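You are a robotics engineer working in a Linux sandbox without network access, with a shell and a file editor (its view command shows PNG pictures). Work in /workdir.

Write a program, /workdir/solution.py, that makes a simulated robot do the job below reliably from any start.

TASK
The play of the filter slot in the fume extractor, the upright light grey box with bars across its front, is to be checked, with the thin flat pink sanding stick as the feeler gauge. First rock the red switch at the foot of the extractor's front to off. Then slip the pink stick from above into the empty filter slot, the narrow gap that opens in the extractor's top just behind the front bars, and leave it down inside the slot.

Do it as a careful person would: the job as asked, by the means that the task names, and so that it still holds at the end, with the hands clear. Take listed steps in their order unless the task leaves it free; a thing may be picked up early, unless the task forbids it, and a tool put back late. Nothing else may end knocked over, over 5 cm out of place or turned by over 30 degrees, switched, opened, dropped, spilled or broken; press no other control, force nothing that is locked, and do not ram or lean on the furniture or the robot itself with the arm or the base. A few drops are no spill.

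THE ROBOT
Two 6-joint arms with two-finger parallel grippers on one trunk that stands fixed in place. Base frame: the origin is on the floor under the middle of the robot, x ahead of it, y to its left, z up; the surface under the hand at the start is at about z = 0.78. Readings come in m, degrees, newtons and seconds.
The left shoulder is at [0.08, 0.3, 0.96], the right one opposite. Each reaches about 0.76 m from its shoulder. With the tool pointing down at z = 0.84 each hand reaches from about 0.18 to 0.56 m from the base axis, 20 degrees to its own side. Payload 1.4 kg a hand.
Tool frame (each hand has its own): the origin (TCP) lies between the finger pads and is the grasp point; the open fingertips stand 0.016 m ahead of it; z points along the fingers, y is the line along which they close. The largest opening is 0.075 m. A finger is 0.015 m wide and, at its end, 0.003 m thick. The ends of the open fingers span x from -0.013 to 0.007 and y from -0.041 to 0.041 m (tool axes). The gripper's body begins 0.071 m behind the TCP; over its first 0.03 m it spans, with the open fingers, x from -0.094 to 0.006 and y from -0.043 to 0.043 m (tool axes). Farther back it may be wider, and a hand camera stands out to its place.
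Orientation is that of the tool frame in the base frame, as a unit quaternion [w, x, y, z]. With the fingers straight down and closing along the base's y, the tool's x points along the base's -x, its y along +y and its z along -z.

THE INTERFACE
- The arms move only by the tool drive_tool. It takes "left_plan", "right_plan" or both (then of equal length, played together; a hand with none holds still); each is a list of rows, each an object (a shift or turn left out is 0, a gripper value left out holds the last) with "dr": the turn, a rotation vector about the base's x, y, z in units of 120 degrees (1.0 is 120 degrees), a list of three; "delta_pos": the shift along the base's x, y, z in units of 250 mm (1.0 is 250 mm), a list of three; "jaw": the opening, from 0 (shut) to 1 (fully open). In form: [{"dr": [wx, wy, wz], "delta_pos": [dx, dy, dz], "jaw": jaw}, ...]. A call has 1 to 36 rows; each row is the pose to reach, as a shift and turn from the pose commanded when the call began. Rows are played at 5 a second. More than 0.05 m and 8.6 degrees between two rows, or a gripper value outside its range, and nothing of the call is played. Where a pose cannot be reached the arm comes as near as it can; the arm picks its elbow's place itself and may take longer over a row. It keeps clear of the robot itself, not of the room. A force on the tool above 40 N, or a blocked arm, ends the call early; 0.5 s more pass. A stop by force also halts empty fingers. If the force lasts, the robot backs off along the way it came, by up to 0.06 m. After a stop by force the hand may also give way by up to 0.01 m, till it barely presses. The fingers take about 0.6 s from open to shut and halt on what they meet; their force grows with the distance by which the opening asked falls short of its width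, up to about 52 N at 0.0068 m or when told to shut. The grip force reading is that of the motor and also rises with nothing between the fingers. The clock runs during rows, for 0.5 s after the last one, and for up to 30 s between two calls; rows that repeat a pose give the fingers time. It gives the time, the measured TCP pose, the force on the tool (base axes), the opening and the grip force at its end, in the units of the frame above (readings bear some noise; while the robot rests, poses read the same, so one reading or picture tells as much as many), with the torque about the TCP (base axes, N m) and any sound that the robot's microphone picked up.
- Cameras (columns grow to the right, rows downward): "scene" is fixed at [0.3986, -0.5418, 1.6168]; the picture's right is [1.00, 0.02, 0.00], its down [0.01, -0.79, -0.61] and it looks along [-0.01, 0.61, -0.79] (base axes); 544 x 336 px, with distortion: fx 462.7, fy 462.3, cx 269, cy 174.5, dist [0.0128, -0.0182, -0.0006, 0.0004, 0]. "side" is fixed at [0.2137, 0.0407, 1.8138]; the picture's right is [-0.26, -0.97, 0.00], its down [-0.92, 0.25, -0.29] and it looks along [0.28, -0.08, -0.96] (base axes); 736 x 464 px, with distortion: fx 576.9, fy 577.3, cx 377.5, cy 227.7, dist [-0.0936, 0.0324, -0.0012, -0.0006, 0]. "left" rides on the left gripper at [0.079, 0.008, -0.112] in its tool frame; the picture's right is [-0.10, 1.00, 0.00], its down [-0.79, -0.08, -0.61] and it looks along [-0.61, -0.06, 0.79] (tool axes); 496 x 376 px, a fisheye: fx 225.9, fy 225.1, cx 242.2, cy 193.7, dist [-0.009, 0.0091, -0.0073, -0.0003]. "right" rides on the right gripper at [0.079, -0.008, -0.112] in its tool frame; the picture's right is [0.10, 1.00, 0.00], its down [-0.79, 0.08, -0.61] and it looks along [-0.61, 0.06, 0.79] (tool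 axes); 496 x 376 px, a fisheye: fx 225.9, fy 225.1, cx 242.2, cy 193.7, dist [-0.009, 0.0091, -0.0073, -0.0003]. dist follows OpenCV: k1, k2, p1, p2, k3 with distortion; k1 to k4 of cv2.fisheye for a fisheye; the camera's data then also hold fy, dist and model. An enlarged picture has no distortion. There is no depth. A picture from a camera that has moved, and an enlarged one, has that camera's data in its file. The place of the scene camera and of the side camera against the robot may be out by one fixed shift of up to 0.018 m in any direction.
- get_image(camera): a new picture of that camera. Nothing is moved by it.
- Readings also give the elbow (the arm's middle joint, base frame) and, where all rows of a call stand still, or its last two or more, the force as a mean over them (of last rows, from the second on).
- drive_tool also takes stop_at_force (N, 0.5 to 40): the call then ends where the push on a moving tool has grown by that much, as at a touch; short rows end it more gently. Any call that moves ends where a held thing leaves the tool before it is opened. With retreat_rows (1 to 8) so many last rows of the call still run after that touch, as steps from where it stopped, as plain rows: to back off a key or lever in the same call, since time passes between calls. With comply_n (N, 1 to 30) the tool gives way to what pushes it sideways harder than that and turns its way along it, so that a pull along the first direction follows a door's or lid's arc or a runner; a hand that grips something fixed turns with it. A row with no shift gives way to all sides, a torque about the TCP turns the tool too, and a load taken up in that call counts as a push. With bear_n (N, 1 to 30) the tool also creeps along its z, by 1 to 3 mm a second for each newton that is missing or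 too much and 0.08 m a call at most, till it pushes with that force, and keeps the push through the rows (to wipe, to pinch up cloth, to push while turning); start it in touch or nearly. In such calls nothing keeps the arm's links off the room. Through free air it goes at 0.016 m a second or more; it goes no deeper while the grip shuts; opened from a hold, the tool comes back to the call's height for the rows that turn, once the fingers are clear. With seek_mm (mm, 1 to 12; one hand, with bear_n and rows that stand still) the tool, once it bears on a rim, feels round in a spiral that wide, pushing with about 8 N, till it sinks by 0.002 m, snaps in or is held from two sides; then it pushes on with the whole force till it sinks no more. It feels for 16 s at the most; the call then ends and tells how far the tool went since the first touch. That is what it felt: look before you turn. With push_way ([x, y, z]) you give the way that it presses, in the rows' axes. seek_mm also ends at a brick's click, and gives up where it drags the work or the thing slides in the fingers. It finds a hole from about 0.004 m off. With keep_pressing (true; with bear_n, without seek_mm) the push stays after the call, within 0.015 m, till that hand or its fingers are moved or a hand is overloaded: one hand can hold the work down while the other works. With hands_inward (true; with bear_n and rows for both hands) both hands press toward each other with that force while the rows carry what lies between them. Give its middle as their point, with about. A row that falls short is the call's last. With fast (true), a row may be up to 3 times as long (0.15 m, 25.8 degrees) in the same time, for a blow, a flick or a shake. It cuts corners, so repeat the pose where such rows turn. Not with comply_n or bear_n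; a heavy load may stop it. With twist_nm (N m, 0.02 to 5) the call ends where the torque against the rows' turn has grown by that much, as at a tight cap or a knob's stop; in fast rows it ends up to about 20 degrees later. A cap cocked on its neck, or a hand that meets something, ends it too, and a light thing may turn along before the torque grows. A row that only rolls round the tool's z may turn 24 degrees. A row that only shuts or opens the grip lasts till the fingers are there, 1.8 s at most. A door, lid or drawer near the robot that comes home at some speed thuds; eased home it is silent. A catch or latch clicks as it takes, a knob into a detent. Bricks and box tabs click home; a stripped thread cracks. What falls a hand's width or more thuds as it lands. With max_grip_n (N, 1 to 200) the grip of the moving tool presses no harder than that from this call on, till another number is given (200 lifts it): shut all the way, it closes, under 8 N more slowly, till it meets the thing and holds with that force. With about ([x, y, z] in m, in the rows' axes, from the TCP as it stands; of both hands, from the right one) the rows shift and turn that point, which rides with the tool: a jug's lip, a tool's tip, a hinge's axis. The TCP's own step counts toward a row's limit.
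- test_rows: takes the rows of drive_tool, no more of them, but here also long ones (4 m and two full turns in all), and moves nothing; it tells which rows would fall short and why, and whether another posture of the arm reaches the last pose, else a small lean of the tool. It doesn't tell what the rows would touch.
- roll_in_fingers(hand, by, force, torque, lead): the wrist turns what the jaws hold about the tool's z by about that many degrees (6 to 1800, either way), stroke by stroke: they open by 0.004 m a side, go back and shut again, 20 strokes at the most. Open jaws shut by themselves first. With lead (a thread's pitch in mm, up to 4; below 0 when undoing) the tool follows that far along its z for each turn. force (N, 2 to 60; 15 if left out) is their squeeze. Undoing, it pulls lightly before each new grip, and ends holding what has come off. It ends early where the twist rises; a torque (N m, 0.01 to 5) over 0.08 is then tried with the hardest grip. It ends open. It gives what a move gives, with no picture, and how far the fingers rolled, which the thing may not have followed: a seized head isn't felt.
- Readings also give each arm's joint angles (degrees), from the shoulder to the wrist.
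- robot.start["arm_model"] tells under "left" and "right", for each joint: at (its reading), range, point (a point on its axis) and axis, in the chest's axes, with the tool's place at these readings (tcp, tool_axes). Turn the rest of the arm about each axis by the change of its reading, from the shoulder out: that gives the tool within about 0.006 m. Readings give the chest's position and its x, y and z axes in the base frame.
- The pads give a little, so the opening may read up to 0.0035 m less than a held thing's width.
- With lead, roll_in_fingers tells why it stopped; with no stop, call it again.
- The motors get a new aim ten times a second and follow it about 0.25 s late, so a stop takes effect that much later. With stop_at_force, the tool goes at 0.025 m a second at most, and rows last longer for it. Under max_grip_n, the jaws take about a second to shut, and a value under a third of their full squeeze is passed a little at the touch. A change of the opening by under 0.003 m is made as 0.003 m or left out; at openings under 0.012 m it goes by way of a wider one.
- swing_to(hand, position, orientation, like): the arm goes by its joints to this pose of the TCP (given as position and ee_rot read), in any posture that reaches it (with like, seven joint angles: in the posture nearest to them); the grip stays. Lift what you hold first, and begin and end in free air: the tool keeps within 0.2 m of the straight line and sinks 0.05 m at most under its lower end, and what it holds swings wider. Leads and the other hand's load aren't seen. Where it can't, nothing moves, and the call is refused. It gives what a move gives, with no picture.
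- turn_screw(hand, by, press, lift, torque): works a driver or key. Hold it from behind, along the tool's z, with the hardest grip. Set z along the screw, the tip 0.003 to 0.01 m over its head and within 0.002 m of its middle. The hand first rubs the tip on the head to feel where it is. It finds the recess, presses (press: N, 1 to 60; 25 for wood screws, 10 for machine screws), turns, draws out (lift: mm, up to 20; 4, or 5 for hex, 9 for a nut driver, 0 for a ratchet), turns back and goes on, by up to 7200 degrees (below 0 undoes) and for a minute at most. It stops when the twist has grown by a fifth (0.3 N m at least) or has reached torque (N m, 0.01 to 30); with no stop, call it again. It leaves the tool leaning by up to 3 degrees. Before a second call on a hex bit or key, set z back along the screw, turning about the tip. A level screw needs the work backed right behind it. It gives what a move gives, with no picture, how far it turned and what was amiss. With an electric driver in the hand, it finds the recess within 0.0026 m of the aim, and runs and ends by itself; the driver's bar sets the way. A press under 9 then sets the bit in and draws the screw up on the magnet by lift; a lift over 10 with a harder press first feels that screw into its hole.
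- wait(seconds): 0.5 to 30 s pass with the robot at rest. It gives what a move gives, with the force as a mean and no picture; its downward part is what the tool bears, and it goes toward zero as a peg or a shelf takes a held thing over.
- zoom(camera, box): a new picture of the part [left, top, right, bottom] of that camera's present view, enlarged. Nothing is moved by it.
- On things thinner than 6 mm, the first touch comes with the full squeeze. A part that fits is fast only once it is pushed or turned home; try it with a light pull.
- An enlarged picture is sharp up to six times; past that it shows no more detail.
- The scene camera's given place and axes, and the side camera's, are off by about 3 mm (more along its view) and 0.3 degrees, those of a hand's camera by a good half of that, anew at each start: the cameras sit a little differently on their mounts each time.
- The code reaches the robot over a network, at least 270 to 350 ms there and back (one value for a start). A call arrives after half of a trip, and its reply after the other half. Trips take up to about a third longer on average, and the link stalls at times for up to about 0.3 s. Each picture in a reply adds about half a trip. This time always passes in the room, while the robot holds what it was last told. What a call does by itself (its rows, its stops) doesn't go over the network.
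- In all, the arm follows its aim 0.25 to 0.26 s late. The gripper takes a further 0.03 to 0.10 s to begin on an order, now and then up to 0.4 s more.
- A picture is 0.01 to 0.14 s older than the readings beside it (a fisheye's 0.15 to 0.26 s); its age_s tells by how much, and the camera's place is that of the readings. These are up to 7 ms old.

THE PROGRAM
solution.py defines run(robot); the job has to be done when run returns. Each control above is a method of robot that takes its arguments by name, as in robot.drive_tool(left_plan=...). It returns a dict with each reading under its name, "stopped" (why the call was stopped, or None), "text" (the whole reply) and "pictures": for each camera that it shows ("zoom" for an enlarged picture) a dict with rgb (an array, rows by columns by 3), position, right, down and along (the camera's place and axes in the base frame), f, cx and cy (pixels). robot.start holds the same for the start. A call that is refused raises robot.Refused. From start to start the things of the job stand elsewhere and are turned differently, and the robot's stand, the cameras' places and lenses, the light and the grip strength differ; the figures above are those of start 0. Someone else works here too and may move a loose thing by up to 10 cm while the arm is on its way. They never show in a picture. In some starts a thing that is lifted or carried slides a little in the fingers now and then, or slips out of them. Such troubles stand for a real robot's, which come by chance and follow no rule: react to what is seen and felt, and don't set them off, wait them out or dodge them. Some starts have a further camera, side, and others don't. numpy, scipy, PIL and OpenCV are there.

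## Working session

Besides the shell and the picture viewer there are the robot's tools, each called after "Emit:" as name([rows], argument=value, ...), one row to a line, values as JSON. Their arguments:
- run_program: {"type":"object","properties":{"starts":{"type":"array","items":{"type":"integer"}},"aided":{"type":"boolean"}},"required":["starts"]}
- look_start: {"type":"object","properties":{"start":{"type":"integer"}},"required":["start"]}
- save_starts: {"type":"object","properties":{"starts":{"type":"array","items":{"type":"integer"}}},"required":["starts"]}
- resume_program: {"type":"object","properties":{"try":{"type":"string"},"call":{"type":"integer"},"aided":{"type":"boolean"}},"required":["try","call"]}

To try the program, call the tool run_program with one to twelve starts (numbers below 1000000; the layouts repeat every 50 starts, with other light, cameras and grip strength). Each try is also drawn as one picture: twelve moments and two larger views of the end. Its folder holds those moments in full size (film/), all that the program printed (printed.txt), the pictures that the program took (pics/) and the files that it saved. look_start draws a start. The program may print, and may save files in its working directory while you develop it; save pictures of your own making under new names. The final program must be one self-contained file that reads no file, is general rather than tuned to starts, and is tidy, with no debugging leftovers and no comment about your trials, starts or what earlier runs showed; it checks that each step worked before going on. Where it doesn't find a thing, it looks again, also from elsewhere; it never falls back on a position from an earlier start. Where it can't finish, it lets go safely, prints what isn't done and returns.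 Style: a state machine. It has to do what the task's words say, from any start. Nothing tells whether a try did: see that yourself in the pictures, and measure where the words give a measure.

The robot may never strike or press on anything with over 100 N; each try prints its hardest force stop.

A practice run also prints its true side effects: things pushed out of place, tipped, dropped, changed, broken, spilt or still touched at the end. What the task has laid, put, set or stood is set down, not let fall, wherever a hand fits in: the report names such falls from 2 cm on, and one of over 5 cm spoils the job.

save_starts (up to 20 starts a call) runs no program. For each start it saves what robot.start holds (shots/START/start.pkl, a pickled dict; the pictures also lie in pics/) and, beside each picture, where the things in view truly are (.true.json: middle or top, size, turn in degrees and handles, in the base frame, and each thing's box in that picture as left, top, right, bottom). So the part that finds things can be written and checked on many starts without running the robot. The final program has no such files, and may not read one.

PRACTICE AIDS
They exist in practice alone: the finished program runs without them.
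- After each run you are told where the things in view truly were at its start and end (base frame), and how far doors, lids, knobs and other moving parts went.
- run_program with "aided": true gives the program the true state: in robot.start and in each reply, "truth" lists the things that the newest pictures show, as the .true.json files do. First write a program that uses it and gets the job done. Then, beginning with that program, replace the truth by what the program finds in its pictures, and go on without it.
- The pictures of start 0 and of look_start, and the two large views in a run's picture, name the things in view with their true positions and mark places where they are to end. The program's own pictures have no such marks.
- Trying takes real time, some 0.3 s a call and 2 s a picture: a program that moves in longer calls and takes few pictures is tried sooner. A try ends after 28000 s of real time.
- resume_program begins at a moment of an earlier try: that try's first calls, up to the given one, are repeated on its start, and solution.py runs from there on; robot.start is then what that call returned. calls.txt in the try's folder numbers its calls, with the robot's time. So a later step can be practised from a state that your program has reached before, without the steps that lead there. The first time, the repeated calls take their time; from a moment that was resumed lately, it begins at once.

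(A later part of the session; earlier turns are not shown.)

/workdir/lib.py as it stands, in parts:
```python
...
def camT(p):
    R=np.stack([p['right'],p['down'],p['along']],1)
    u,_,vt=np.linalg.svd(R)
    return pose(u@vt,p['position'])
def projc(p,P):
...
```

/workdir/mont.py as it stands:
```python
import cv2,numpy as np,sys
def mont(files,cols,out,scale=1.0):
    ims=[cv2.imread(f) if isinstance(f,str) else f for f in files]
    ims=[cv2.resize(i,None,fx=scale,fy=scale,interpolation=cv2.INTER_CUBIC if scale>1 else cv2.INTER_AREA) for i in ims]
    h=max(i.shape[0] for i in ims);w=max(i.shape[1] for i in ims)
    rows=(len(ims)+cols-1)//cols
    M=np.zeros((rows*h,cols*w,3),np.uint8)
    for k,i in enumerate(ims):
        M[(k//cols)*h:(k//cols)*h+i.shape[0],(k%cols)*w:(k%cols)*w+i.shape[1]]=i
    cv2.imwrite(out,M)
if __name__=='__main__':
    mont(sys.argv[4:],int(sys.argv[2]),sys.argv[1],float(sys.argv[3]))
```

Emit:
run_program(starts=[9,14,20], aided=true)

```text
start 9: the program ran to its end; ended at 36 s after 28 calls; force stops 0; side effects: none; picture: runs/005_start9/film.png
truly, at the start (base frame, m): extractor switch middle [0.427, -0.213, 0.803], turned to 12.0 degrees (shut -12.0, open 12.0); sanding stick middle [0.417, -0.003, 0.783], turned -1.0 degrees; extractor filter slot top [0.446, -0.144, 0.824], turned -87.0 degrees; airbrush needle stop middle [0.545, 0.245, 0.939], turned to 0.0 degrees (shut 0.0, open 270.0); airbrush holder middle [0.577, 0.265, 0.852], turned -90.0 degrees; airbrush middle [0.591, 0.295, 0.908], turned -134.0 degrees; airbrush trigger middle [0.605, 0.304, 0.919], turned to -0.0 degrees (shut 0.0, open 22.0); fume extractor cord middle [0.526, -0.272, 0.807]; fume extractor middle [0.474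, -0.143, 0.882], turned -87.0 degrees; extractor rotor middle [0.487, -0.142, 0.899], turned to 0.1 degrees (shut 0.0, open 360.0); sanding stick middle [0.555, -0.324, 0.783], turned -90.0 degrees; toothpick with putty middle [0.649, 0.361, 0.783], turned 59.0 degrees; small bent armour plate middle [0.674, 0.341, 0.785], turned 59.0 degrees; sanding stick middle [0.585, -0.32, 0.783], turned -92.0 degrees; airbrush cup lid middle [0.63, 0.125, 0.785], turned -90.0 degrees; model stowage box middle [0.56, 0.55, 0.79], turned -80.0 degrees
truly, at the end (base frame, m): extractor switch middle [0.427, -0.213, 0.803], turned to 12.0 degrees (shut -12.0, open 12.0); sanding stick middle [0.417, -0.003, 0.783], turned -1.0 degrees; extractor filter slot top [0.446, -0.144, 0.824], turned -87.0 degrees; extractor rotor middle [0.487, -0.142, 0.899], turned to 0.1 degrees (shut 0.0, open 360.0); fume extractor middle [0.474, -0.143, 0.882], turned -87.0 degrees; fume extractor plug middle [0.597, -0.211, 0.801], turned -83.0 degrees; pressure knob middle [0.645, -0.28, 0.916], turned to 150.0 degrees (shut 0.0, open 300.0); fume extractor cord middle [0.526, -0.272, 0.807]; braided air hose middle [0.575, 0.024, 0.799]; compressor switch middle [0.712, -0.304, 0.995], turned to 12.0 degrees (shut -12.0, open 12.0); sanding stick middle [0.555, -0.324, 0.783], turned -90.0 degrees; sanding stick middle [0.585, -0.32, 0.783], turned -92.0 degrees; plastic test spoon middle [0.733, -0.098, 0.784], turned 2.0 degrees; plastic test spoon middle [0.733, -0.149, 0.784], turned -2.0 degrees; spray-out pot middle [0.73, 0.02, 0.823], turned -90.0 degrees; spring cover plate middle [0.682, 0.121, 0.844], turned -90.0 degrees
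truly, parts that move: extractor switch turns from -12 (shut) to 12 (open) degrees: 12 at the start, 12 to 12 on the way, 12 at the end; airbrush needle stop turns from 0 (shut) to 270 (open) degrees: 0 at the start, 0 to 0 on the way, 0 at the end; airbrush trigger turns from 0 (shut) to 22 (open) degrees: -0 at the start, -0 to -0 on the way, -0 at the end; extractor rotor turns from 0 (shut) to 360 (open) degrees: 0.1 at the start, 0.1 to 0.1 on the way, 0.1 at the end; pressure knob turns from 0 (shut) to 300 (open) degrees: 150 at the start, 150 to 150 on the way, 150 at the end; tank drain lever turns from 0 (shut) to 90 (open) degrees: 0 at the start, 0 to 0 on the way, 0 at the end; compressor switch turns from -12 (shut) to 12 (open) degrees: 12 at the start, 12 to 12 on the way, 12 at the end
left t 1.7 err [ 0.6 -0.9 -4. ] [-0.1  0.6 -0.1] F [1.6, -1.5, -0.1] w 0.075 None []
left t 4.4 err [-0.7  1.8  3.9] [-0.3 -0.1  0.4] F [2.5, 0.4, 2.6] w 0.075 None []
right t 7.0 err [-1.5 -1.5 -3.8] [-0.2  0.6 -0.1] F [-1.6, -0.3, -2.6] w 0.0 None []
right t 9.6 err [ 2.2 -0.4  4.7] [ 0.3 -0.3 -0.3] F [1.4, -0.8, 1.8] w 0.0 None []
right t 13.2 err [-2.4  3.7 -1.7] [-0.1 -0.1  0.5] F [-5.2, 1.9, -2.5] w 0.0 None []
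right t 16.7 err [5.8 0.4 4.7] [ 0.7 -0.7  0.3] F [1.5, -2.0, 1.0] w 0.0 None []
right t 19.7 err [-1.6 -1.7 -1. ] [-0.4  0.7  0.3] F [1.4, -1.3, 2.3] w 0.0 None []
right t 22.2 err [-5.4 -3.2 -3.9] [-0.7  0.8 -0.6] F [-2.3, -0.1, 1.7] w 0.0 None []
right t 25.0 err [ 3.2  2.8 -0.4] [ 0.3 -0.5  0. ] F [1.3, 2.2, -2.1] w 0.0 None []
right t 28.8 err [-0.4 -0.2 -1. ] [-0.3 -0.2  0.1] F [-0.7, 1.1, -2.6] w 0.0 None []
left t 31.6 err [ 1.3 -0.2  3.1] [-0.2 -0.5 -0.2] F [-2.7, 7.0, -3.2] w 0.075 None []
left t 34.5 err [0.1 0.8 4.8] [-0.2  0.   0.3] F [-0.6, 0.9, 1.4] w 0.0187 None []

start 14: the program ran to its end; ended at 38 s after 28 calls; force stops 0; side effects: none; picture: runs/005_start14/film.png
truly, at the start (base frame, m): extractor switch middle [0.427, -0.113, 0.803], turned to 12.0 degrees (shut -12.0, open 12.0); sanding stick middle [0.429, 0.15, 0.783], turned 138.0 degrees; extractor filter slot top [0.446, -0.044, 0.824], turned -87.0 degrees; fume extractor cord middle [0.526, -0.172, 0.807]; airbrush holder middle [0.577, 0.365, 0.852], turned -90.0 degrees; sanding stick middle [0.555, -0.224, 0.783], turned -90.0 degrees; airbrush middle [0.591, 0.395, 0.908], turned -134.0 degrees; sanding stick middle [0.585, -0.22, 0.783], turned -92.0 degrees; airbrush trigger middle [0.605, 0.404, 0.919], turned to -0.0 degrees (shut 0.0, open 22.0); airbrush cup lid middle [0.63, 0.225, 0.785], turned -90.0 degrees; braided air hose middle [0.575, 0.124, 0.799]; fume extractor middle [0.474, -0.043, 0.882], turned -87.0 degrees; extractor rotor middle [0.487, -0.042, 0.899], turned to 0.1 degrees (shut 0.0, open 360.0); pressure knob middle [0.645, -0.18, 0.916], turned to 150.0 degrees (shut 0.0, open 300.0); fume extractor plug middle [0.597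, -0.111, 0.801], turned -83.0 degrees; spring cover plate middle [0.682, 0.221, 0.844], turned -90.0 degrees
truly, at the end (base frame, m): extractor switch middle [0.427, -0.113, 0.803], turned to 12.0 degrees (shut -12.0, open 12.0); sanding stick middle [0.429, 0.15, 0.783], turned 138.0 degrees; extractor filter slot top [0.446, -0.044, 0.824], turned -87.0 degrees; extractor rotor middle [0.487, -0.042, 0.899], turned to 0.1 degrees (shut 0.0, open 360.0); fume extractor middle [0.474, -0.043, 0.882], turned -87.0 degrees; pressure knob middle [0.645, -0.18, 0.916], turned to 150.0 degrees (shut 0.0, open 300.0); fume extractor plug middle [0.597, -0.111, 0.801], turned -83.0 degrees; fume extractor cord middle [0.526, -0.172, 0.807]; braided air hose middle [0.575, 0.124, 0.799]; compressor switch middle [0.712, -0.204, 0.995], turned to 12.0 degrees (shut -12.0, open 12.0); sanding stick middle [0.555, -0.224, 0.783], turned -90.0 degrees; sanding stick middle [0.585, -0.22, 0.783], turned -92.0 degrees; plastic test spoon middle [0.733, 0.002, 0.784], turned 2.0 degrees; plastic test spoon middle [0.733, -0.049, 0.784], turned -2.0 degrees; spray-out pot middle [0.73, 0.12, 0.823], turned -90.0 degrees; spring cover plate middle [0.682, 0.221, 0.844], turned -90.0 degrees
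truly, parts that move: extractor switch turns from -12 (shut) to 12 (open) degrees: 12 at the start, 12 to 12 on the way, 12 at the end; airbrush trigger turns from 0 (shut) to 22 (open) degrees: -0 at the start, -0 to -0 on the way, -0 at the end; extractor rotor turns from 0 (shut) to 360 (open) degrees: 0.1 at the start, 0.1 to 0.1 on the way, 0.1 at the end; pressure knob turns from 0 (shut) to 300 (open) degrees: 150 at the start, 150 to 150 on the way, 150 at the end; tank drain lever turns from 0 (shut) to 90 (open) degrees: 0 at the start, 0 to 0 on the way, 0 at the end; compressor switch turns from -12 (shut) to 12 (open) degrees: 12 at the start, 12 to 12 on the way, 12 at the end; airbrush needle stop turns from 0 (shut) to 270 (open) degrees: 0 at the start, 0 to 0 on the way, 0 at the end
left t 1.8 err [-0.4  1.2 -5.3] [ 0.3  1.  -0.3] F [-0.6, 0.8, -2.3] w 0.0751 None []
left t 4.7 err [ 1.  -1.7  6.6] [-1.  -0.1  0.1] F [2.1, -0.2, 2.4] w 0.0751 None []
right t 7.8 err [ 2.5 -1.6 -1.5] [-0.2  0.1  0. ] F [3.2, -0.5, 1.1] w 0.0 None []
right t 10.6 err [-2.1  0.6  2.2] [ 0.3  0.3 -0.4] F [2.8, -0.2, 2.5] w 0.0 None []
right t 14.5 err [-3.1  0.4 -1.2] [-0.2 -0.2  0.5] F [-4.7, 1.1, -3.5] w 0.0 None []
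right t 18.4 err [5.1 3.6 1.5] [ 0.5 -0.3  0.4] F [1.0, 0.1, 0.8] w 0.0 None []
right t 21.6 err [-1.1 -1.2  1.6] [-0.1  0.2  0. ] F [0.6, -1.1, 2.9] w 0.0 None []
right t 24.4 err [-4.6 -4.  -0.6] [-0.8  0.1 -0.6] F [-3.0, -1.9, 1.9] w 0.0 None []
right t 27.4 err [ 7.6  6.  -0.5] [ 0.6 -0.2  0.1] F [2.5, 2.7, -1.4] w 0.0 None []
right t 31.4 err [-4.  -4.2 -4.1] [-0.6  0.3  0.4] F [1.5, 0.6, 0.8] w 0.0 None []
left t 33.6 err [-4.2  3.7 -2.7] [ 0.5 -0.  -0.3] F [-1.6, 4.0, -1.5] w 0.0751 None []
left t 36.7 err [ 5.1 -3.2  9. ] [-1.3 -0.6  0.5] F [-1.4, 0.8, 2.5] w 0.0186 None []

start 20: the program ran to its end; ended at 37 s after 28 calls; force stops 0; side effects: none; picture: runs/005_start20/film.png
truly, at the start (base frame, m): extractor switch middle [0.527, -0.163, 0.803], turned to 12.0 degrees (shut -12.0, open 12.0); sanding stick middle [0.494, 0.194, 0.783], turned -40.0 degrees; extractor filter slot top [0.546, -0.094, 0.824], turned -87.0 degrees; fume extractor cord middle [0.626, -0.222, 0.807]; airbrush needle stop middle [0.645, 0.295, 0.939], turned to 0.0 degrees (shut 0.0, open 270.0); fume extractor middle [0.574, -0.093, 0.882], turned -87.0 degrees; sanding stick middle [0.655, -0.274, 0.783], turned -90.0 degrees; extractor rotor middle [0.587, -0.092, 0.899], turned to 0.1 degrees (shut 0.0, open 360.0); airbrush holder middle [0.677, 0.315, 0.852], turned -90.0 degrees; sanding stick middle [0.685, -0.27, 0.783], turned -92.0 degrees; airbrush middle [0.691, 0.345, 0.908], turned -134.0 degrees; airbrush trigger middle [0.705, 0.354, 0.919], turned to -0.0 degrees (shut 0.0, open 22.0); fume extractor plug middle [0.697, -0.161, 0.801], turned -83.0 degrees; pressure knob middle [0.745, -0.23, 0.916], turned to 150.0 degrees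 (shut 0.0, open 300.0); braided air hose middle [0.675, 0.074, 0.799]; airbrush cup lid middle [0.73, 0.175, 0.785], turned -90.0 degrees
truly, at the end (base frame, m): extractor switch middle [0.527, -0.163, 0.803], turned to 12.0 degrees (shut -12.0, open 12.0); sanding stick middle [0.494, 0.194, 0.783], turned -40.0 degrees; extractor filter slot top [0.546, -0.094, 0.824], turned -87.0 degrees; extractor rotor middle [0.587, -0.092, 0.899], turned to 0.1 degrees (shut 0.0, open 360.0); fume extractor middle [0.574, -0.093, 0.882], turned -87.0 degrees; pressure knob middle [0.745, -0.23, 0.916], turned to 150.0 degrees (shut 0.0, open 300.0); fume extractor plug middle [0.697, -0.161, 0.801], turned -83.0 degrees; fume extractor cord middle [0.626, -0.222, 0.807]; braided air hose middle [0.675, 0.074, 0.799]; compressor switch middle [0.812, -0.254, 0.995], turned to 12.0 degrees (shut -12.0, open 12.0); sanding stick middle [0.655, -0.274, 0.783], turned -90.0 degrees; sanding stick middle [0.685, -0.27, 0.783], turned -92.0 degrees; plastic test spoon middle [0.833, -0.048, 0.784], turned 2.0 degrees; plastic test spoon middle [0.833, -0.099, 0.784], turned -2.0 degrees; airbrush needle stop middle [0.645, 0.295, 0.939], turned to 0.0 degrees (shut 0.0, open 270.0); spring cover plate middle [0.782, 0.171, 0.844], turned -90.0 degrees
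truly, parts that move: extractor switch turns from -12 (shut) to 12 (open) degrees: 12 at the start, 12 to 12 on the way, 12 at the end; airbrush needle stop turns from 0 (shut) to 270 (open) degrees: 0 at the start, 0 to 0 on the way, 0 at the end; extractor rotor turns from 0 (shut) to 360 (open) degrees: 0.1 at the start, 0.1 to 0.1 on the way, 0.1 at the end; airbrush trigger turns from 0 (shut) to 22 (open) degrees: -0 at the start, -0 to -0 on the way, -0 at the end; pressure knob turns from 0 (shut) to 300 (open) degrees: 150 at the start, 150 to 150 on the way, 150 at the end; tank drain lever turns from 0 (shut) to 90 (open) degrees: 0 at the start, 0 to 0 on the way, 0 at the end; compressor switch turns from -12 (shut) to 12 (open) degrees: 12 at the start, 12 to 12 on the way, 12 at the end
left t 1.7 err [-0.2  0.3 -4.5] [ 0.3  0.8 -0.5] F [0.5, -1.2, -2.7] w 0.075 None []
left t 4.5 err [0.  0.6 4.8] [-0.6 -0.2 -0.2] F [2.4, -0.3, 2.0] w 0.075 None []
right t 7.4 err [ 3.2  1.6 -1. ] [ 0.3 -0.2  0. ] F [3.5, -0.3, -0.9] w 0.0 None []
right t 10.0 err [-2.  -4.4  0.9] [-0.   0.6 -0.8] F [1.3, -1.5, 2.9] w 0.0 None []
right t 14.3 err [-0.7  3.4  4.6] [-0.1 -0.8  0.4] F [-7.7, 1.0, -3.3] w 0.0 None []
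right t 17.9 err [ 2.7  0.6 -5.6] [-0.1  1.1 -0.3] F [3.5, 1.2, 0.4] w 0.0 None []
right t 21.0 err [ 1.4 -0.6  7. ] [ 0.4 -0.7  0.4] F [0.8, -1.1, 2.3] w 0.0 None []
right t 23.6 err [-6.6 -0.4 -6.2] [-0.6  0.3 -0.6] F [-3.0, -1.1, 1.4] w 0.0 None []
right t 26.4 err [2.5 0.2 0. ] [ 0.  -0.4  0.2] F [2.9, 1.7, -2.0] w 0.0 None []
right t 30.3 err [ 0.3 -0.3 -2.6] [-0.2 -0.1  0.2] F [0.4, -1.0, -1.7] w 0.0 None []
left t 33.1 err [0.4 0.9 1.8] [-0.1 -0.3 -0.1] F [-5.3, 7.1, -3.5] w 0.075 None []
left t 36.0 err [-0.2 -0.8  6.7] [-0.9 -0.2 -0.2] F [-0.6, 1.6, 0.9] w 0.0192 None []
```

```bash
cd /workdir; cat > t5.py <<'E'
from lib import *
from mont import mont
out,TE=pickle.load(open('runs/005_start14/views.pkl','rb'))
ims=[]
for v in out: ims+=[v['p']['rgb'][:,:,::-1],cv2.resize(v['z']['rgb'][:,:,::-1],(376,376))]
mont([np.hstack(ims[i:i+2]) for i in range(0,len(ims),2)],2,'v/a.png')
for v in out: print(v['tag'],{k:(np.round(a,3) if k!='rgb' else a.shape) for k,a in v['z'].items() if k in('f','cx','cy','rgb','along')},v['p']['along'])
E
python3 t5.py
```

```text
survey {'along': array([ 0.872, -0.474, -0.12 ]), 'f': np.float64(444.9), 'cx': np.float64(438.3), 'cy': np.float64(499.2), 'rgb': (496, 496, 3)} [ 0.8724 -0.4739 -0.1199]
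survey {'along': array([ 0.92 ,  0.39 , -0.044]), 'f': np.float64(411.8), 'cx': np.float64(46.6), 'cy': np.float64(515.5), 'rgb': (496, 496, 3)} [ 0.9199  0.3896 -0.0436]
obs {'along': array([ 0.643,  0.759, -0.105]), 'f': np.float64(197.8), 'cx': np.float64(71.7), 'cy': np.float64(424.0), 'rgb': (496, 496, 3)} [ 0.643   0.7586 -0.1053]
mid {'along': array([ 0.482,  0.644, -0.594]), 'f': np.float64(470.8), 'cx': np.float64(282.7), 'cy': np.float64(310.1), 'rgb': (496, 496, 3)} [ 0.4822  0.644  -0.5939]
pre {'along': array([ 0.484,  0.635, -0.603]), 'f': np.float64(115.6), 'cx': np.float64(247.8), 'cy': np.float64(247.8), 'rgb': (496, 496, 3)} [ 0.4839  0.6347 -0.6026]
near {'along': array([ 0.489,  0.622, -0.611]), 'f': np.float64(755.3), 'cx': np.float64(328.2), 'cy': np.float64(363.8), 'rgb': (496, 496, 3)} [ 0.4892  0.6222 -0.6113]
front {'along': array([ 0.962, -0.271,  0.045]), 'f': np.float64(317.6), 'cx': np.float64(381.1), 'cy': np.float64(507.2), 'rgb': (496, 496, 3)} [ 0.9616 -0.271   0.0446]
top {'along': array([ 0.867, -0.149,  0.475]), 'f': np.float64(144.2), 'cx': np.float64(309.2), 'cy': np.float64(309.2), 'rgb': (496, 496, 3)} [ 0.8672 -0.1492  0.4751]
```

View /workdir/v/a.png

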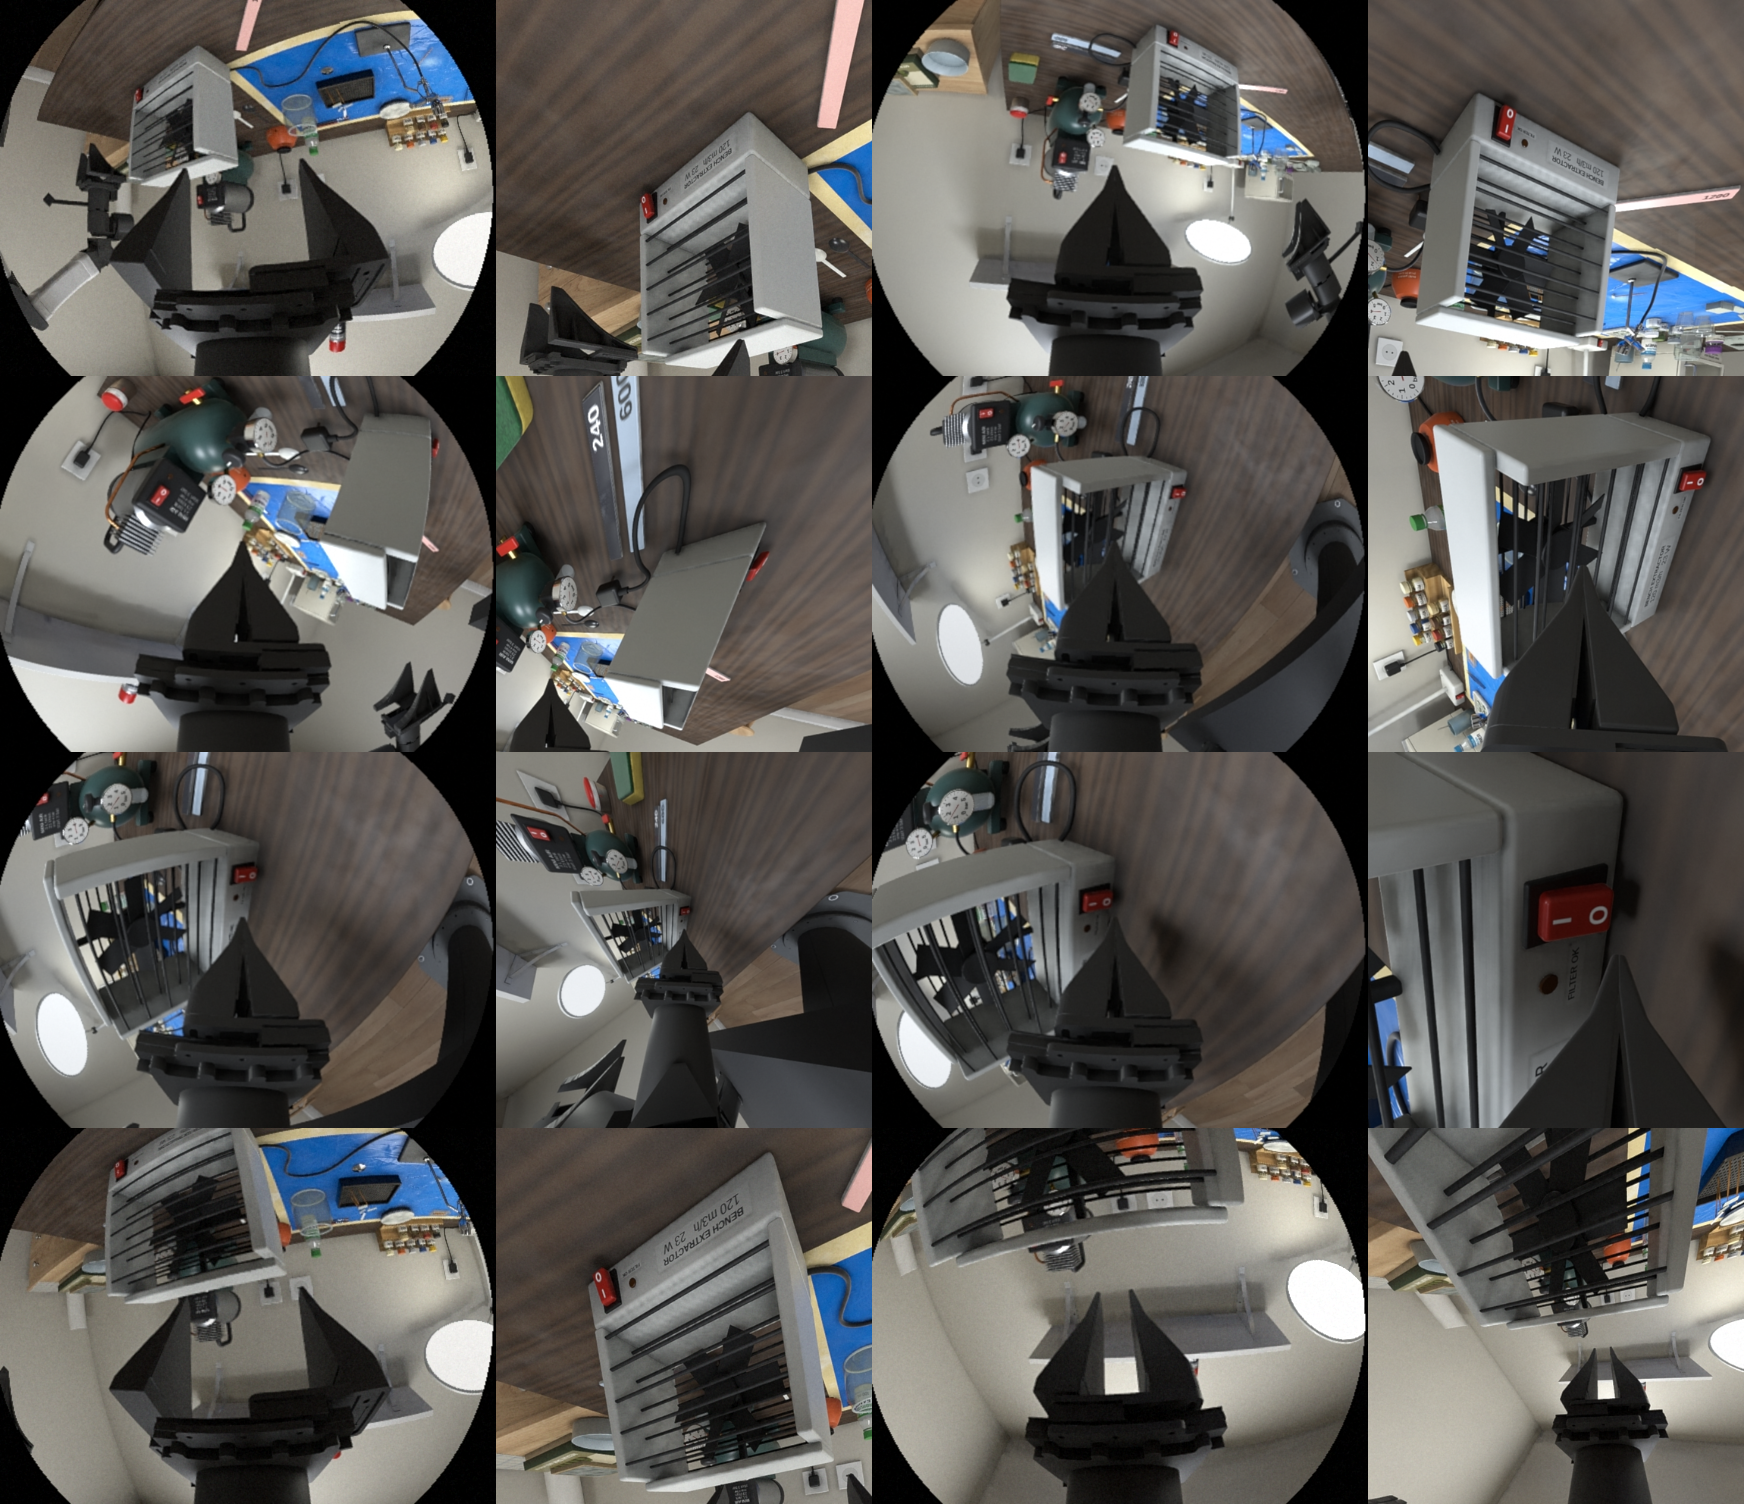

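```bash
mkdir -p /workdir/src; cd /workdir; cat > src/a_geom.py <<'E'
import itertools

import cv2
import numpy as np
from scipy.spatial.transform import Rotation

# --------------------------------------------------------------------------
# Geometry
# --------------------------------------------------------------------------

UP = np.array([0.0, 0.0, 1.0])
DOWN = np.diag([-1.0, 1.0, -1.0])       # the tool with its fingers straight down


def turn(vector):
    """The rotation matrix of a rotation vector in degrees."""
    return cv2.Rodrigues(np.radians(np.asarray(vector, float)))[0]


def turn_of(matrix):
    """The rotation vector, in degrees, of a rotation matrix."""
    return Rotation.from_matrix(matrix).as_rotvec(degrees=True)


def rx(angle):
    return turn([angle, 0, 0])


def ry(angle):
    return turn([0, angle, 0])


def rz(angle):
    return turn([0, 0, angle])


def pose(rotation=None, place=(0, 0, 0)):
    frame = np.eye(4)
    if rotation is not None:
        frame[:3, :3] = rotation
    frame[:3, 3] = place
    return frame


def inverse(frame):
    return pose(frame[:3, :3].T, -frame[:3, :3].T @ frame[:3, 3])


def carry(frame, points):
    return np.asarray(points, float) @ frame[:3, :3].T + frame[:3, 3]


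def shifted(frame, shift):
    return pose(frame[:3, :3], frame[:3, 3] + shift)


def turned(frame, rotation, pivot):
    return pose(rotation, pivot - rotation @ pivot) @ frame


def unit(vectors):
    vectors = np.asarray(vectors, float)
    return vectors / (np.linalg.norm(vectors, axis=-1, keepdims=True) + 1e-12)


def squared_up(matrix):
    left, _, right = np.linalg.svd(matrix)
    return left @ right


def heading(vector):
    return np.degrees(np.arctan2(vector[1], vector[0]))


def corners(low, high):
    return np.array(list(itertools.product(*zip(low, high))), float)


def box_distance(points, low, high):
    outside = np.maximum(np.asarray(low) - points, points - np.asarray(high))
    return np.linalg.norm(np.maximum(outside, 0), axis=-1)


E
cat > src/c_view.py <<'E'
# --------------------------------------------------------------------------
# Pictures
# --------------------------------------------------------------------------

class View:
    """One picture with its camera. `frame` is the camera's reported pose."""

    def __init__(self, picture):
        self.rgb = np.ascontiguousarray(picture["rgb"], np.uint8)
        self.size = np.array(self.rgb.shape[1::-1])
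        self.focal = np.array([picture["f"], picture.get("fy") or picture["f"]], float)
        self.centre = np.array([picture["cx"], picture["cy"]], float)
        self.model = picture.get("model")
        self.dist = picture.get("dist")
        axes = np.stack([picture["right"], picture["down"], picture["along"]], 1)
        self.frame = pose(squared_up(axes), picture["position"])
        self.smooth = cv2.GaussianBlur(self.rgb.astype(np.float32), (0, 0), 0.6)
        self.clear = np.zeros(self.rgb.shape[:2], np.uint8)
        self.clear[2:-2, 2:-2] = 1
        if self.model == "fisheye":
            lit = cv2.blur(self.smooth.max(2), (3, 3)) > 12
            rows, cols = np.indices(lit.shape)
            radius = np.hypot(cols - self.centre[0], rows - self.centre[1]).astype(int)
            share = np.bincount(radius.ravel(), lit.ravel()) / np.bincount(radius.ravel())
            self.clear[radius > np.flatnonzero(share > 0.5).max() - 4] = 0
        self.maps = None

    def project(self, points):
        """Pixels of points given in the camera's axes."""
        flat, depth = points[..., :2], points[..., 2:]
        if self.model == "fisheye":
            radius = np.linalg.norm(flat, axis=-1, keepdims=True) + 1e-9
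            angle = np.minimum(np.arctan2(radius, depth), 1.5)
            gain = np.polyval([*self.dist[::-1], 1.0], angle * angle)
            flat = flat * (angle * gain / radius)
        else:
            flat = flat / np.maximum(depth, 1e-3)
            if self.model == "radial":
                k1, k2, p1, p2, k3 = self.dist
                x, y = flat[..., 0], flat[..., 1]
                r2 = np.minimum(x * x + y * y, 1.0)
                gain = 1 + r2 * (k1 + r2 * (k2 + r2 * k3))
                flat = np.stack([x * gain + 2 * p1 * x * y + p2 * (r2 + 2 * x * x),
                                 y * gain + 2 * p2 * x * y + p1 * (r2 + 2 * y * y)], -1)
        return self.centre + self.focal * flat

    def rays(self, pixels):
        """Unit rays, in the camera's axes, through pixels."""
        pixels = np.atleast_2d(pixels).astype(float)
        flat = (pixels - self.centre) / self.focal
        for _ in range(6):
            if self.model == "fisheye":
                angle = np.linalg.norm(flat, axis=1, keepdims=True) + 1e-9
                rays = np.hstack([flat * np.sin(angle) / angle, np.cos(angle)])
            else:
                rays = unit(np.hstack([flat, np.ones((len(flat), 1))]))
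            flat = flat + (pixels - self.project(rays)) / self.focal
        return rays

    def on_level(self, pixels, height, camera):
        """Where the rays through pixels meet a level, for a camera pose."""
        rays = self.rays(pixels) @ camera[:3, :3].T
        reach = (height - camera[2, 3]) / np.minimum(rays[:, 2], -1e-3)
        return camera[:3, 3] + rays * reach[:, None]

    def pick(self, image, pixels):
        """The nearest pixels' values, held to the picture's border."""
        spot = np.clip(np.rint(pixels), 0, self.size - 1).astype(int)
        return image[spot[..., 1], spot[..., 0]]

    def colours(self, pixels):
        """Colours between pixels; `pixels` has the shape (m, n, 2)."""
        return cv2.remap(self.smooth, pixels.astype(np.float32), None, cv2.INTER_CUBIC,
                         borderMode=cv2.BORDER_REPLICATE)

    def outline(self, points):
        """The mask of the convex solid on these points (camera's axes)."""
        steps = np.linspace(0, 1, 7)[:, None, None, None]
        dense = (points[None, :, None] * steps + points[None, None] * (1 - steps)).reshape(-1, 3)
        pixels = np.clip(self.project(dense[dense[:, 2] > 0.005]), -3000, 3000)
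        mask = np.zeros_like(self.clear)
        if len(pixels) > 2:
            cv2.fillConvexPoly(mask, cv2.convexHull(np.rint(pixels).astype(np.int32)), 1)
        return mask

    def hide(self, points, margin=4):
        """Leave out what a convex solid (camera's axes) covers."""
        grown = cv2.dilate(self.outline(points), np.ones((2 * margin + 1,) * 2, np.uint8))
        self.clear[grown > 0] = 0

    def edge_distances(self):
        """Per edge direction, each pixel's distance to the nearest such edge."""
        if self.maps is None:
            root = np.sqrt(np.maximum(self.smooth, 0)) * 16
            dx, dy = (cv2.Sobel(root, cv2.CV_32F, a, 1 - a) for a in (1, 0))
            best = np.argmax(dx * dx + dy * dy, 2)[..., None]
            dx, dy = (np.take_along_axis(d, best, 2)[..., 0] for d in (dx, dy))
            edges = cv2.Canny(dx.astype(np.int16), dy.astype(np.int16), 25, 50,
                              L2gradient=True) > 0
            angle = np.arctan2(dy, dx)
            maps = []
            for k in range(EDGE_BINS):
                near = np.abs(np.sin(angle - k * np.pi / EDGE_BINS)) < 0.3
                maps.append(cv2.distanceTransform((~(edges & near)).astype(np.uint8),
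                                                  cv2.DIST_L2, 3))
            self.maps = np.stack(maps)
        return self.maps


E
cat > src/d_fit.py <<'E'
# --------------------------------------------------------------------------
# Fitting a known shape to the edges in a picture
# --------------------------------------------------------------------------

EDGE_BINS = 12


class Shape:
    """Rounded boxes (low, high, radius) and dark rods along y (x, z, half length, radius)."""

    def __init__(self, boxes, rods=(), screens=(), spacing=0.008):
        self.solids = [(np.array(low), np.array(high)) for low, high, *_ in [*boxes, *screens]]
        rows = []
        for low, high, radius in boxes:
            for axis, sign_a, sign_b in itertools.product(range(3), (-1, 1), (-1, 1)):
                a, b = [k for k in range(3) if k != axis]
                length = high[axis] - low[axis] - 2 * radius
                count = int(np.ceil(length / spacing))
                for k in range(count):
                    point = np.zeros(3)
                    point[axis] = low[axis] + radius + (k + 0.5) * length / count
                    point[a] = (high if sign_a > 0 else low)[a] - sign_a * radius
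                    point[b] = (high if sign_b > 0 else low)[b] - sign_b * radius
                    rows.append([*point, *np.eye(3)[axis], *sign_a * np.eye(3)[a],
                                 *sign_b * np.eye(3)[b], radius, 0])
        for x, z, half, radius in rods:
            for y, side in itertools.product(np.linspace(-half, half, 12), (-1, 1)):
                rows.append([x, y, z, 0, 1, 0, 0, 0, 0, 0, 0, 0, radius, side])
        rows = np.array(rows)
        self.core, self.along, self.face_a, self.face_b = np.split(rows[:, :12], 4, 1)
        self.radius, self.rod_side = rows[:, 12:13], rows[:, 13]

    def hidden(self, points, eye):
        """Which points a box hides from an eye, all in the shape's axes."""
        way = eye - points
        way[np.abs(way) < 1e-9] = 1e-9
        hit = np.zeros(len(points), bool)
        for low, high in self.solids:
            near, far = (low - points) / way, (high - points) / way
            enter, leave = np.minimum(near, far).max(1), np.maximum(near, far).min(1)
            hit |= (enter < leave) & (leave > 0) & (enter < 1)
        return hit

    def edges(self, eye):
        """All edge points as seen from an eye, their outward ways and their weights."""
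        look = eye - self.core
        shown = ((np.sum(look * self.face_a, 1) > self.radius[:, 0]).astype(int)
                 + (np.sum(look * self.face_b, 1) > self.radius[:, 0]))
        middle = unit(self.face_a + self.face_b)
        across = unit(np.cross(self.along, look))
        rod = self.rod_side != 0
        across *= np.where(rod, self.rod_side, np.sign(np.sum(across * middle, 1)))[:, None]
        points = self.core + self.radius * np.where((shown == 2)[:, None], middle, across)
        probe = points + np.where(rod[:, None], 0, (0.45 * self.radius + 0.0005) * middle)
        weight = np.where(rod, 0.5, np.choose(shown, [0.0, 1.0, 0.3]))
        return points, across, weight * ~self.hidden(probe, eye)


class Outline:
    """The edge points of a shape that a view should show, for a pose in the camera's axes."""

    def __init__(self, shape, view, place):
        points, across, weight = shape.edges(inverse(place)[:3, 3])
        seen = carry(place, points)
        pixels = view.project(seen)
        along = view.project(seen + 0.001 * shape.along @ place[:3, :3].T) - pixels
        outward = view.project(seen + 0.001 * across @ place[:3, :3].T) - pixels
        normals = unit(along[:, ::-1] * [1, -1])
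        normals *= np.sign(np.sum(normals * outward, 1))[:, None]
        stretch = np.linalg.norm(along, axis=1) / (np.linalg.norm(outward, axis=1) + 1e-9)
        weight = weight * np.minimum(1.0, 1.5 * stretch)
        self.keep = (weight > 0) & (view.pick(view.clear, pixels) > 0) & (seen[:, 2] > 0.01)
        self.share = weight[self.keep].sum() / (weight.sum() + 1e-9)
        self.points, self.pixels, self.normals = (a[self.keep] for a in (seen, pixels, normals))
        self.weight, self.dark = weight[self.keep], shape.rod_side[self.keep] != 0

    def match(self, view, reach):
        """Per point: the offset along its normal to the best edge, and that edge's strength."""
        offsets = np.arange(-np.ceil(reach) - 1.5, np.ceil(reach) + 1.6, 0.5)
        line = self.pixels[:, None] + offsets[None, :, None] * self.normals[:, None]
        beside = (self.normals[:, ::-1] * [1, -1])[:, None]
        profile = sum(view.colours(line + k * beside) for k in (-1.5, 0, 1.5)) / 3
        slope = profile[:, 2:] - profile[:, :-2]
        level = np.sqrt(np.maximum(profile.mean((1, 2)), 20) / 100)[:, None]
        strength = np.where(self.dark[:, None], np.maximum(slope.mean(2), 0),
                            np.sqrt(np.mean(slope * slope, 2))) / level
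        before, here, after = strength[:, :-2], strength[:, 1:-1], strength[:, 2:]
        peak = (here > before) & (here >= after)
        spot = offsets[2:-2] + 0.25 * (before - after) / np.minimum(before - 2 * here + after,
                                                                     -1e-6)
        sure = np.clip((here - 1.5) / 6, 0, 1) * peak
        merit = sure * np.sqrt(np.minimum(here, 30)) * np.exp(-2 * (offsets[2:-2] / reach) ** 2)
        best = np.arange(len(merit)), np.argmax(merit, 1)
        return np.clip(spot[best], -reach - 1, reach + 1), sure[best]

    def slopes(self, view, pivot):
        """How the points move along their normals per degree of turn and per mm of shift."""
        ways = [np.cross(np.radians(axis), self.points - pivot) for axis in np.eye(3)]
        ways += [np.broadcast_to(0.001 * axis, self.points.shape) for axis in np.eye(3)]
        moved = view.project(self.points + 0.01 * np.stack(ways)) - self.pixels
        return 100 * np.sum(moved * self.normals, 2).T


def refine(shape, view, place, doubt=(6.0, 15.0), reaches=(6, 4, 3, 2, 1.5, 1.5)):
    """Settle a shape's pose (camera's axes) on the picture's edges; gives pose and quality."""
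    first, quality = place, 0.0
    prior = np.repeat(1.0 / np.square(doubt), 3)
    for reach in reaches:
        outline = Outline(shape, view, place)
        if len(outline.weight) < 12:
            return place, 0.0
        offset, sure = outline.match(view, reach)
        slopes = outline.slopes(view, place[:3, 3])
        strayed = np.r_[turn_of(place[:3, :3] @ first[:3, :3].T),
                        1000 * (place[:3, 3] - first[:3, 3])]
        step = np.zeros(6)
        for spread in (0.6 * reach, 0.4 * reach, 0.3 * reach):
            weight = outline.weight * sure / (1 + ((offset - slopes @ step) / spread) ** 2) ** 2
            step = np.linalg.solve((slopes.T * weight) @ slopes + np.diag(prior),
                                   (slopes.T * weight) @ offset - prior * strayed)
        place = pose(turn(step[:3]) @ place[:3, :3], place[:3, 3] + step[3:] / 1000)
        close = np.exp(-((offset - slopes @ step) / 0.8) ** 2)
        quality = np.sum(outline.weight * sure * close) / outline.weight.sum()
    return place, quality


def scatter(shape, view, place, pivot, doubt, count=1500, rounds=5):
    """Search round a pose, turning about a pivot; gives distinct (cost, pose), best first."""
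    outline = Outline(shape, view, place)
    if len(outline.weight) < 30:
        return []
    dice = np.random.default_rng(0)
    chosen = dice.choice(len(outline.weight), min(200, len(outline.weight)), replace=False,
                         p=outline.weight / outline.weight.sum())
    points, normals = outline.points[chosen] - pivot, outline.normals[chosen]
    bins = np.rint(np.arctan2(normals[:, 1], normals[:, 0]) * EDGE_BINS / np.pi).astype(int)
    maps, spread = view.edge_distances(), np.repeat(doubt, 3)
    tries = dice.normal(size=(count, 6)) * spread
    for k in range(rounds):
        turns = Rotation.from_rotvec(tries[:, :3], degrees=True).as_matrix()
        pixels = view.project(points @ turns.transpose(0, 2, 1) + pivot + tries[:, None, 3:] / 1000)
        spot = np.clip(np.rint(pixels), 0, view.size - 1).astype(int)
        gap = np.minimum(maps[bins % EDGE_BINS, spot[..., 1], spot[..., 0]] / (9 * 0.75 ** k), 1)
        cost = np.where(view.pick(view.clear, pixels) > 0, gap, 0.7).mean(1)
        order = np.argsort(cost + 0.004 * np.sum((tries / spread) ** 2, 1))
        if k < rounds - 1:
            parents = tries[order[:count // 25]]
            tries = np.repeat(parents, 25, 0)
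            tries += dice.normal(size=tries.shape) * spread * 0.3 * 0.65 ** k
            tries[::25] = parents
    found = []
    for k in order[:150]:
        if all(np.abs(pixels[k] - pixels[j]).mean() > 1.5 for j in found):
            found.append(k)
    return [(cost[k], shifted(turned(place, turns[k], pivot), tries[k, 3:] / 1000))
            for k in found[:5]]


def track(shape, view, place, doubt=(3.0, 8.0)):
    """The best pose near one expected from the arm's readings, and its quality."""
    starts = [place] + [found for _, found in scatter(shape, view, place, np.zeros(3), doubt)]
    return max((refine(shape, view, start) for start in starts), key=lambda fit: fit[1])


E
cat > dev.py <<'E'
import glob,pickle,json,time
exec(''.join(open(f).read() for f in sorted(glob.glob('/workdir/src/[a-w]_*.py'))))
from mont import mont
from lib import loadpic,truth
np.set_printoptions(precision=4,suppress=True,linewidth=170)
def draw(view,items,S=2,mask=True):
    im=cv2.resize(view.rgb[:,:,::-1],None,fx=S,fy=S,interpolation=cv2.INTER_CUBIC)
    if mask:
        c,_=cv2.findContours(cv2.resize(view.clear,None,fx=S,fy=S,interpolation=cv2.INTER_NEAREST),cv2.RETR_LIST,cv2.CHAIN_APPROX_NONE);cv2.drawContours(im,c,-1,(255,0,255),1)
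    for shape,place,col in items:
        o=Outline(shape,view,place)
        for u,n in zip((o.pixels+.5)*S-.5,o.normals):
            t=np.array([n[1],-n[0]])*2.5
            cv2.line(im,tuple(((u-t)*16).astype(int)),tuple(((u+t)*16).astype(int)),col,1,cv2.LINE_AA,4)
    return im
def label(im,s): cv2.putText(im,s,(5,18),0,0.6,(0,255,255),1,cv2.LINE_AA);return im
def gripper0(w):
    P=[corners([-.094,-.047,-.1],[.006,.047,-.062]),corners([-.075,-.03,-.2],[-.013,.03,-.1])]
    for s in(-1,1):
        P.append(np.vstack([corners([-.013,s*w/2,.016],[.007,s*(w/2+.003),.016]),corners([-.06,s*w/2,-.065],[.007,s*(w/2+.028),-.04])]))
    return P
E
cat > t6.py <<'E'
from dev import *
G=dict(foot=.004,base=.044,wall=.197,lid0=.197,lidx=-.0165,inner=.088,r=.003,rl=.003,rw=.003,fx=-.0415,f0=.052,fs=.024,bx=-.0145,b0=.064,bs=.024,rr=.002)
def build(G,rods=True):
    B=[([-.045,-.1,G['foot']],[.045,.1,G['base']],G['r']),([-.045,G['inner'],G['base']],[.045,.1,G['wall']],G['rw']),([-.045,-.1,G['base']],[.045,-G['inner'],G['wall']],G['rw']),([G['lidx'],-.1,G['lid0']],[.045,.1,.205],G['rl'])]
    R=[(G['fx'],G['f0']+k*G['fs'],.08,G['rr']) for k in range(6)]+[(G['bx'],G['b0']+k*G['bs'],.08,G['rr']) for k in range(6)]
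    return Shape(B,R if rods else [])
if __name__=='__main__':
    out,TE=pickle.load(open('runs/005_start14/views.pkl','rb'))
    ims=[]
    for v in out[:7]:
        if v['tag'] in('pre',):continue
        V=View(v['p']);M=inverse(V.frame)@v['T']
        for P in gripper0(v['w']):V.hide(carry(M,P))
        t=time.time();pl,q=track(build(G,False),V,inverse(V.frame)@TE)
        D=inverse(V.frame)@TE@inverse(pl)
        print(v['tag'],round(q,2),turn_of(D[:3,:3]).round(1),(D[:3,3]*1000).round(1),round(time.time()-t,1))
        ims.append(label(draw(V,[(build(G),pl,(0,255,0))]),v['tag'])[:560,150:])
    mont(ims,2,'v/a.png')
E
python3 t6.py
```

```text
survey 0.74 [ 0.6 -2.2  2.3] [ 6.4 -0.5 -0.2] 0.3
survey 0.76 [-2.1  1.7 -2.3] [-4.9  4.9 -1.2] 0.3
obs 0.72 [-1.5  0.7 -3.3] [-0.2  4.7 -3.1] 0.3
mid 0.74 [-0.8  0.1 -1.7] [-5.7  7.  -1.9] 0.3
near 0.64 [-1.2 -1.  -2.6] [-0.9  5.6 -6.4] 0.3
front 0.65 [ 1.7 -2.3  3.3] [8.7 1.2 1.8] 0.3
```

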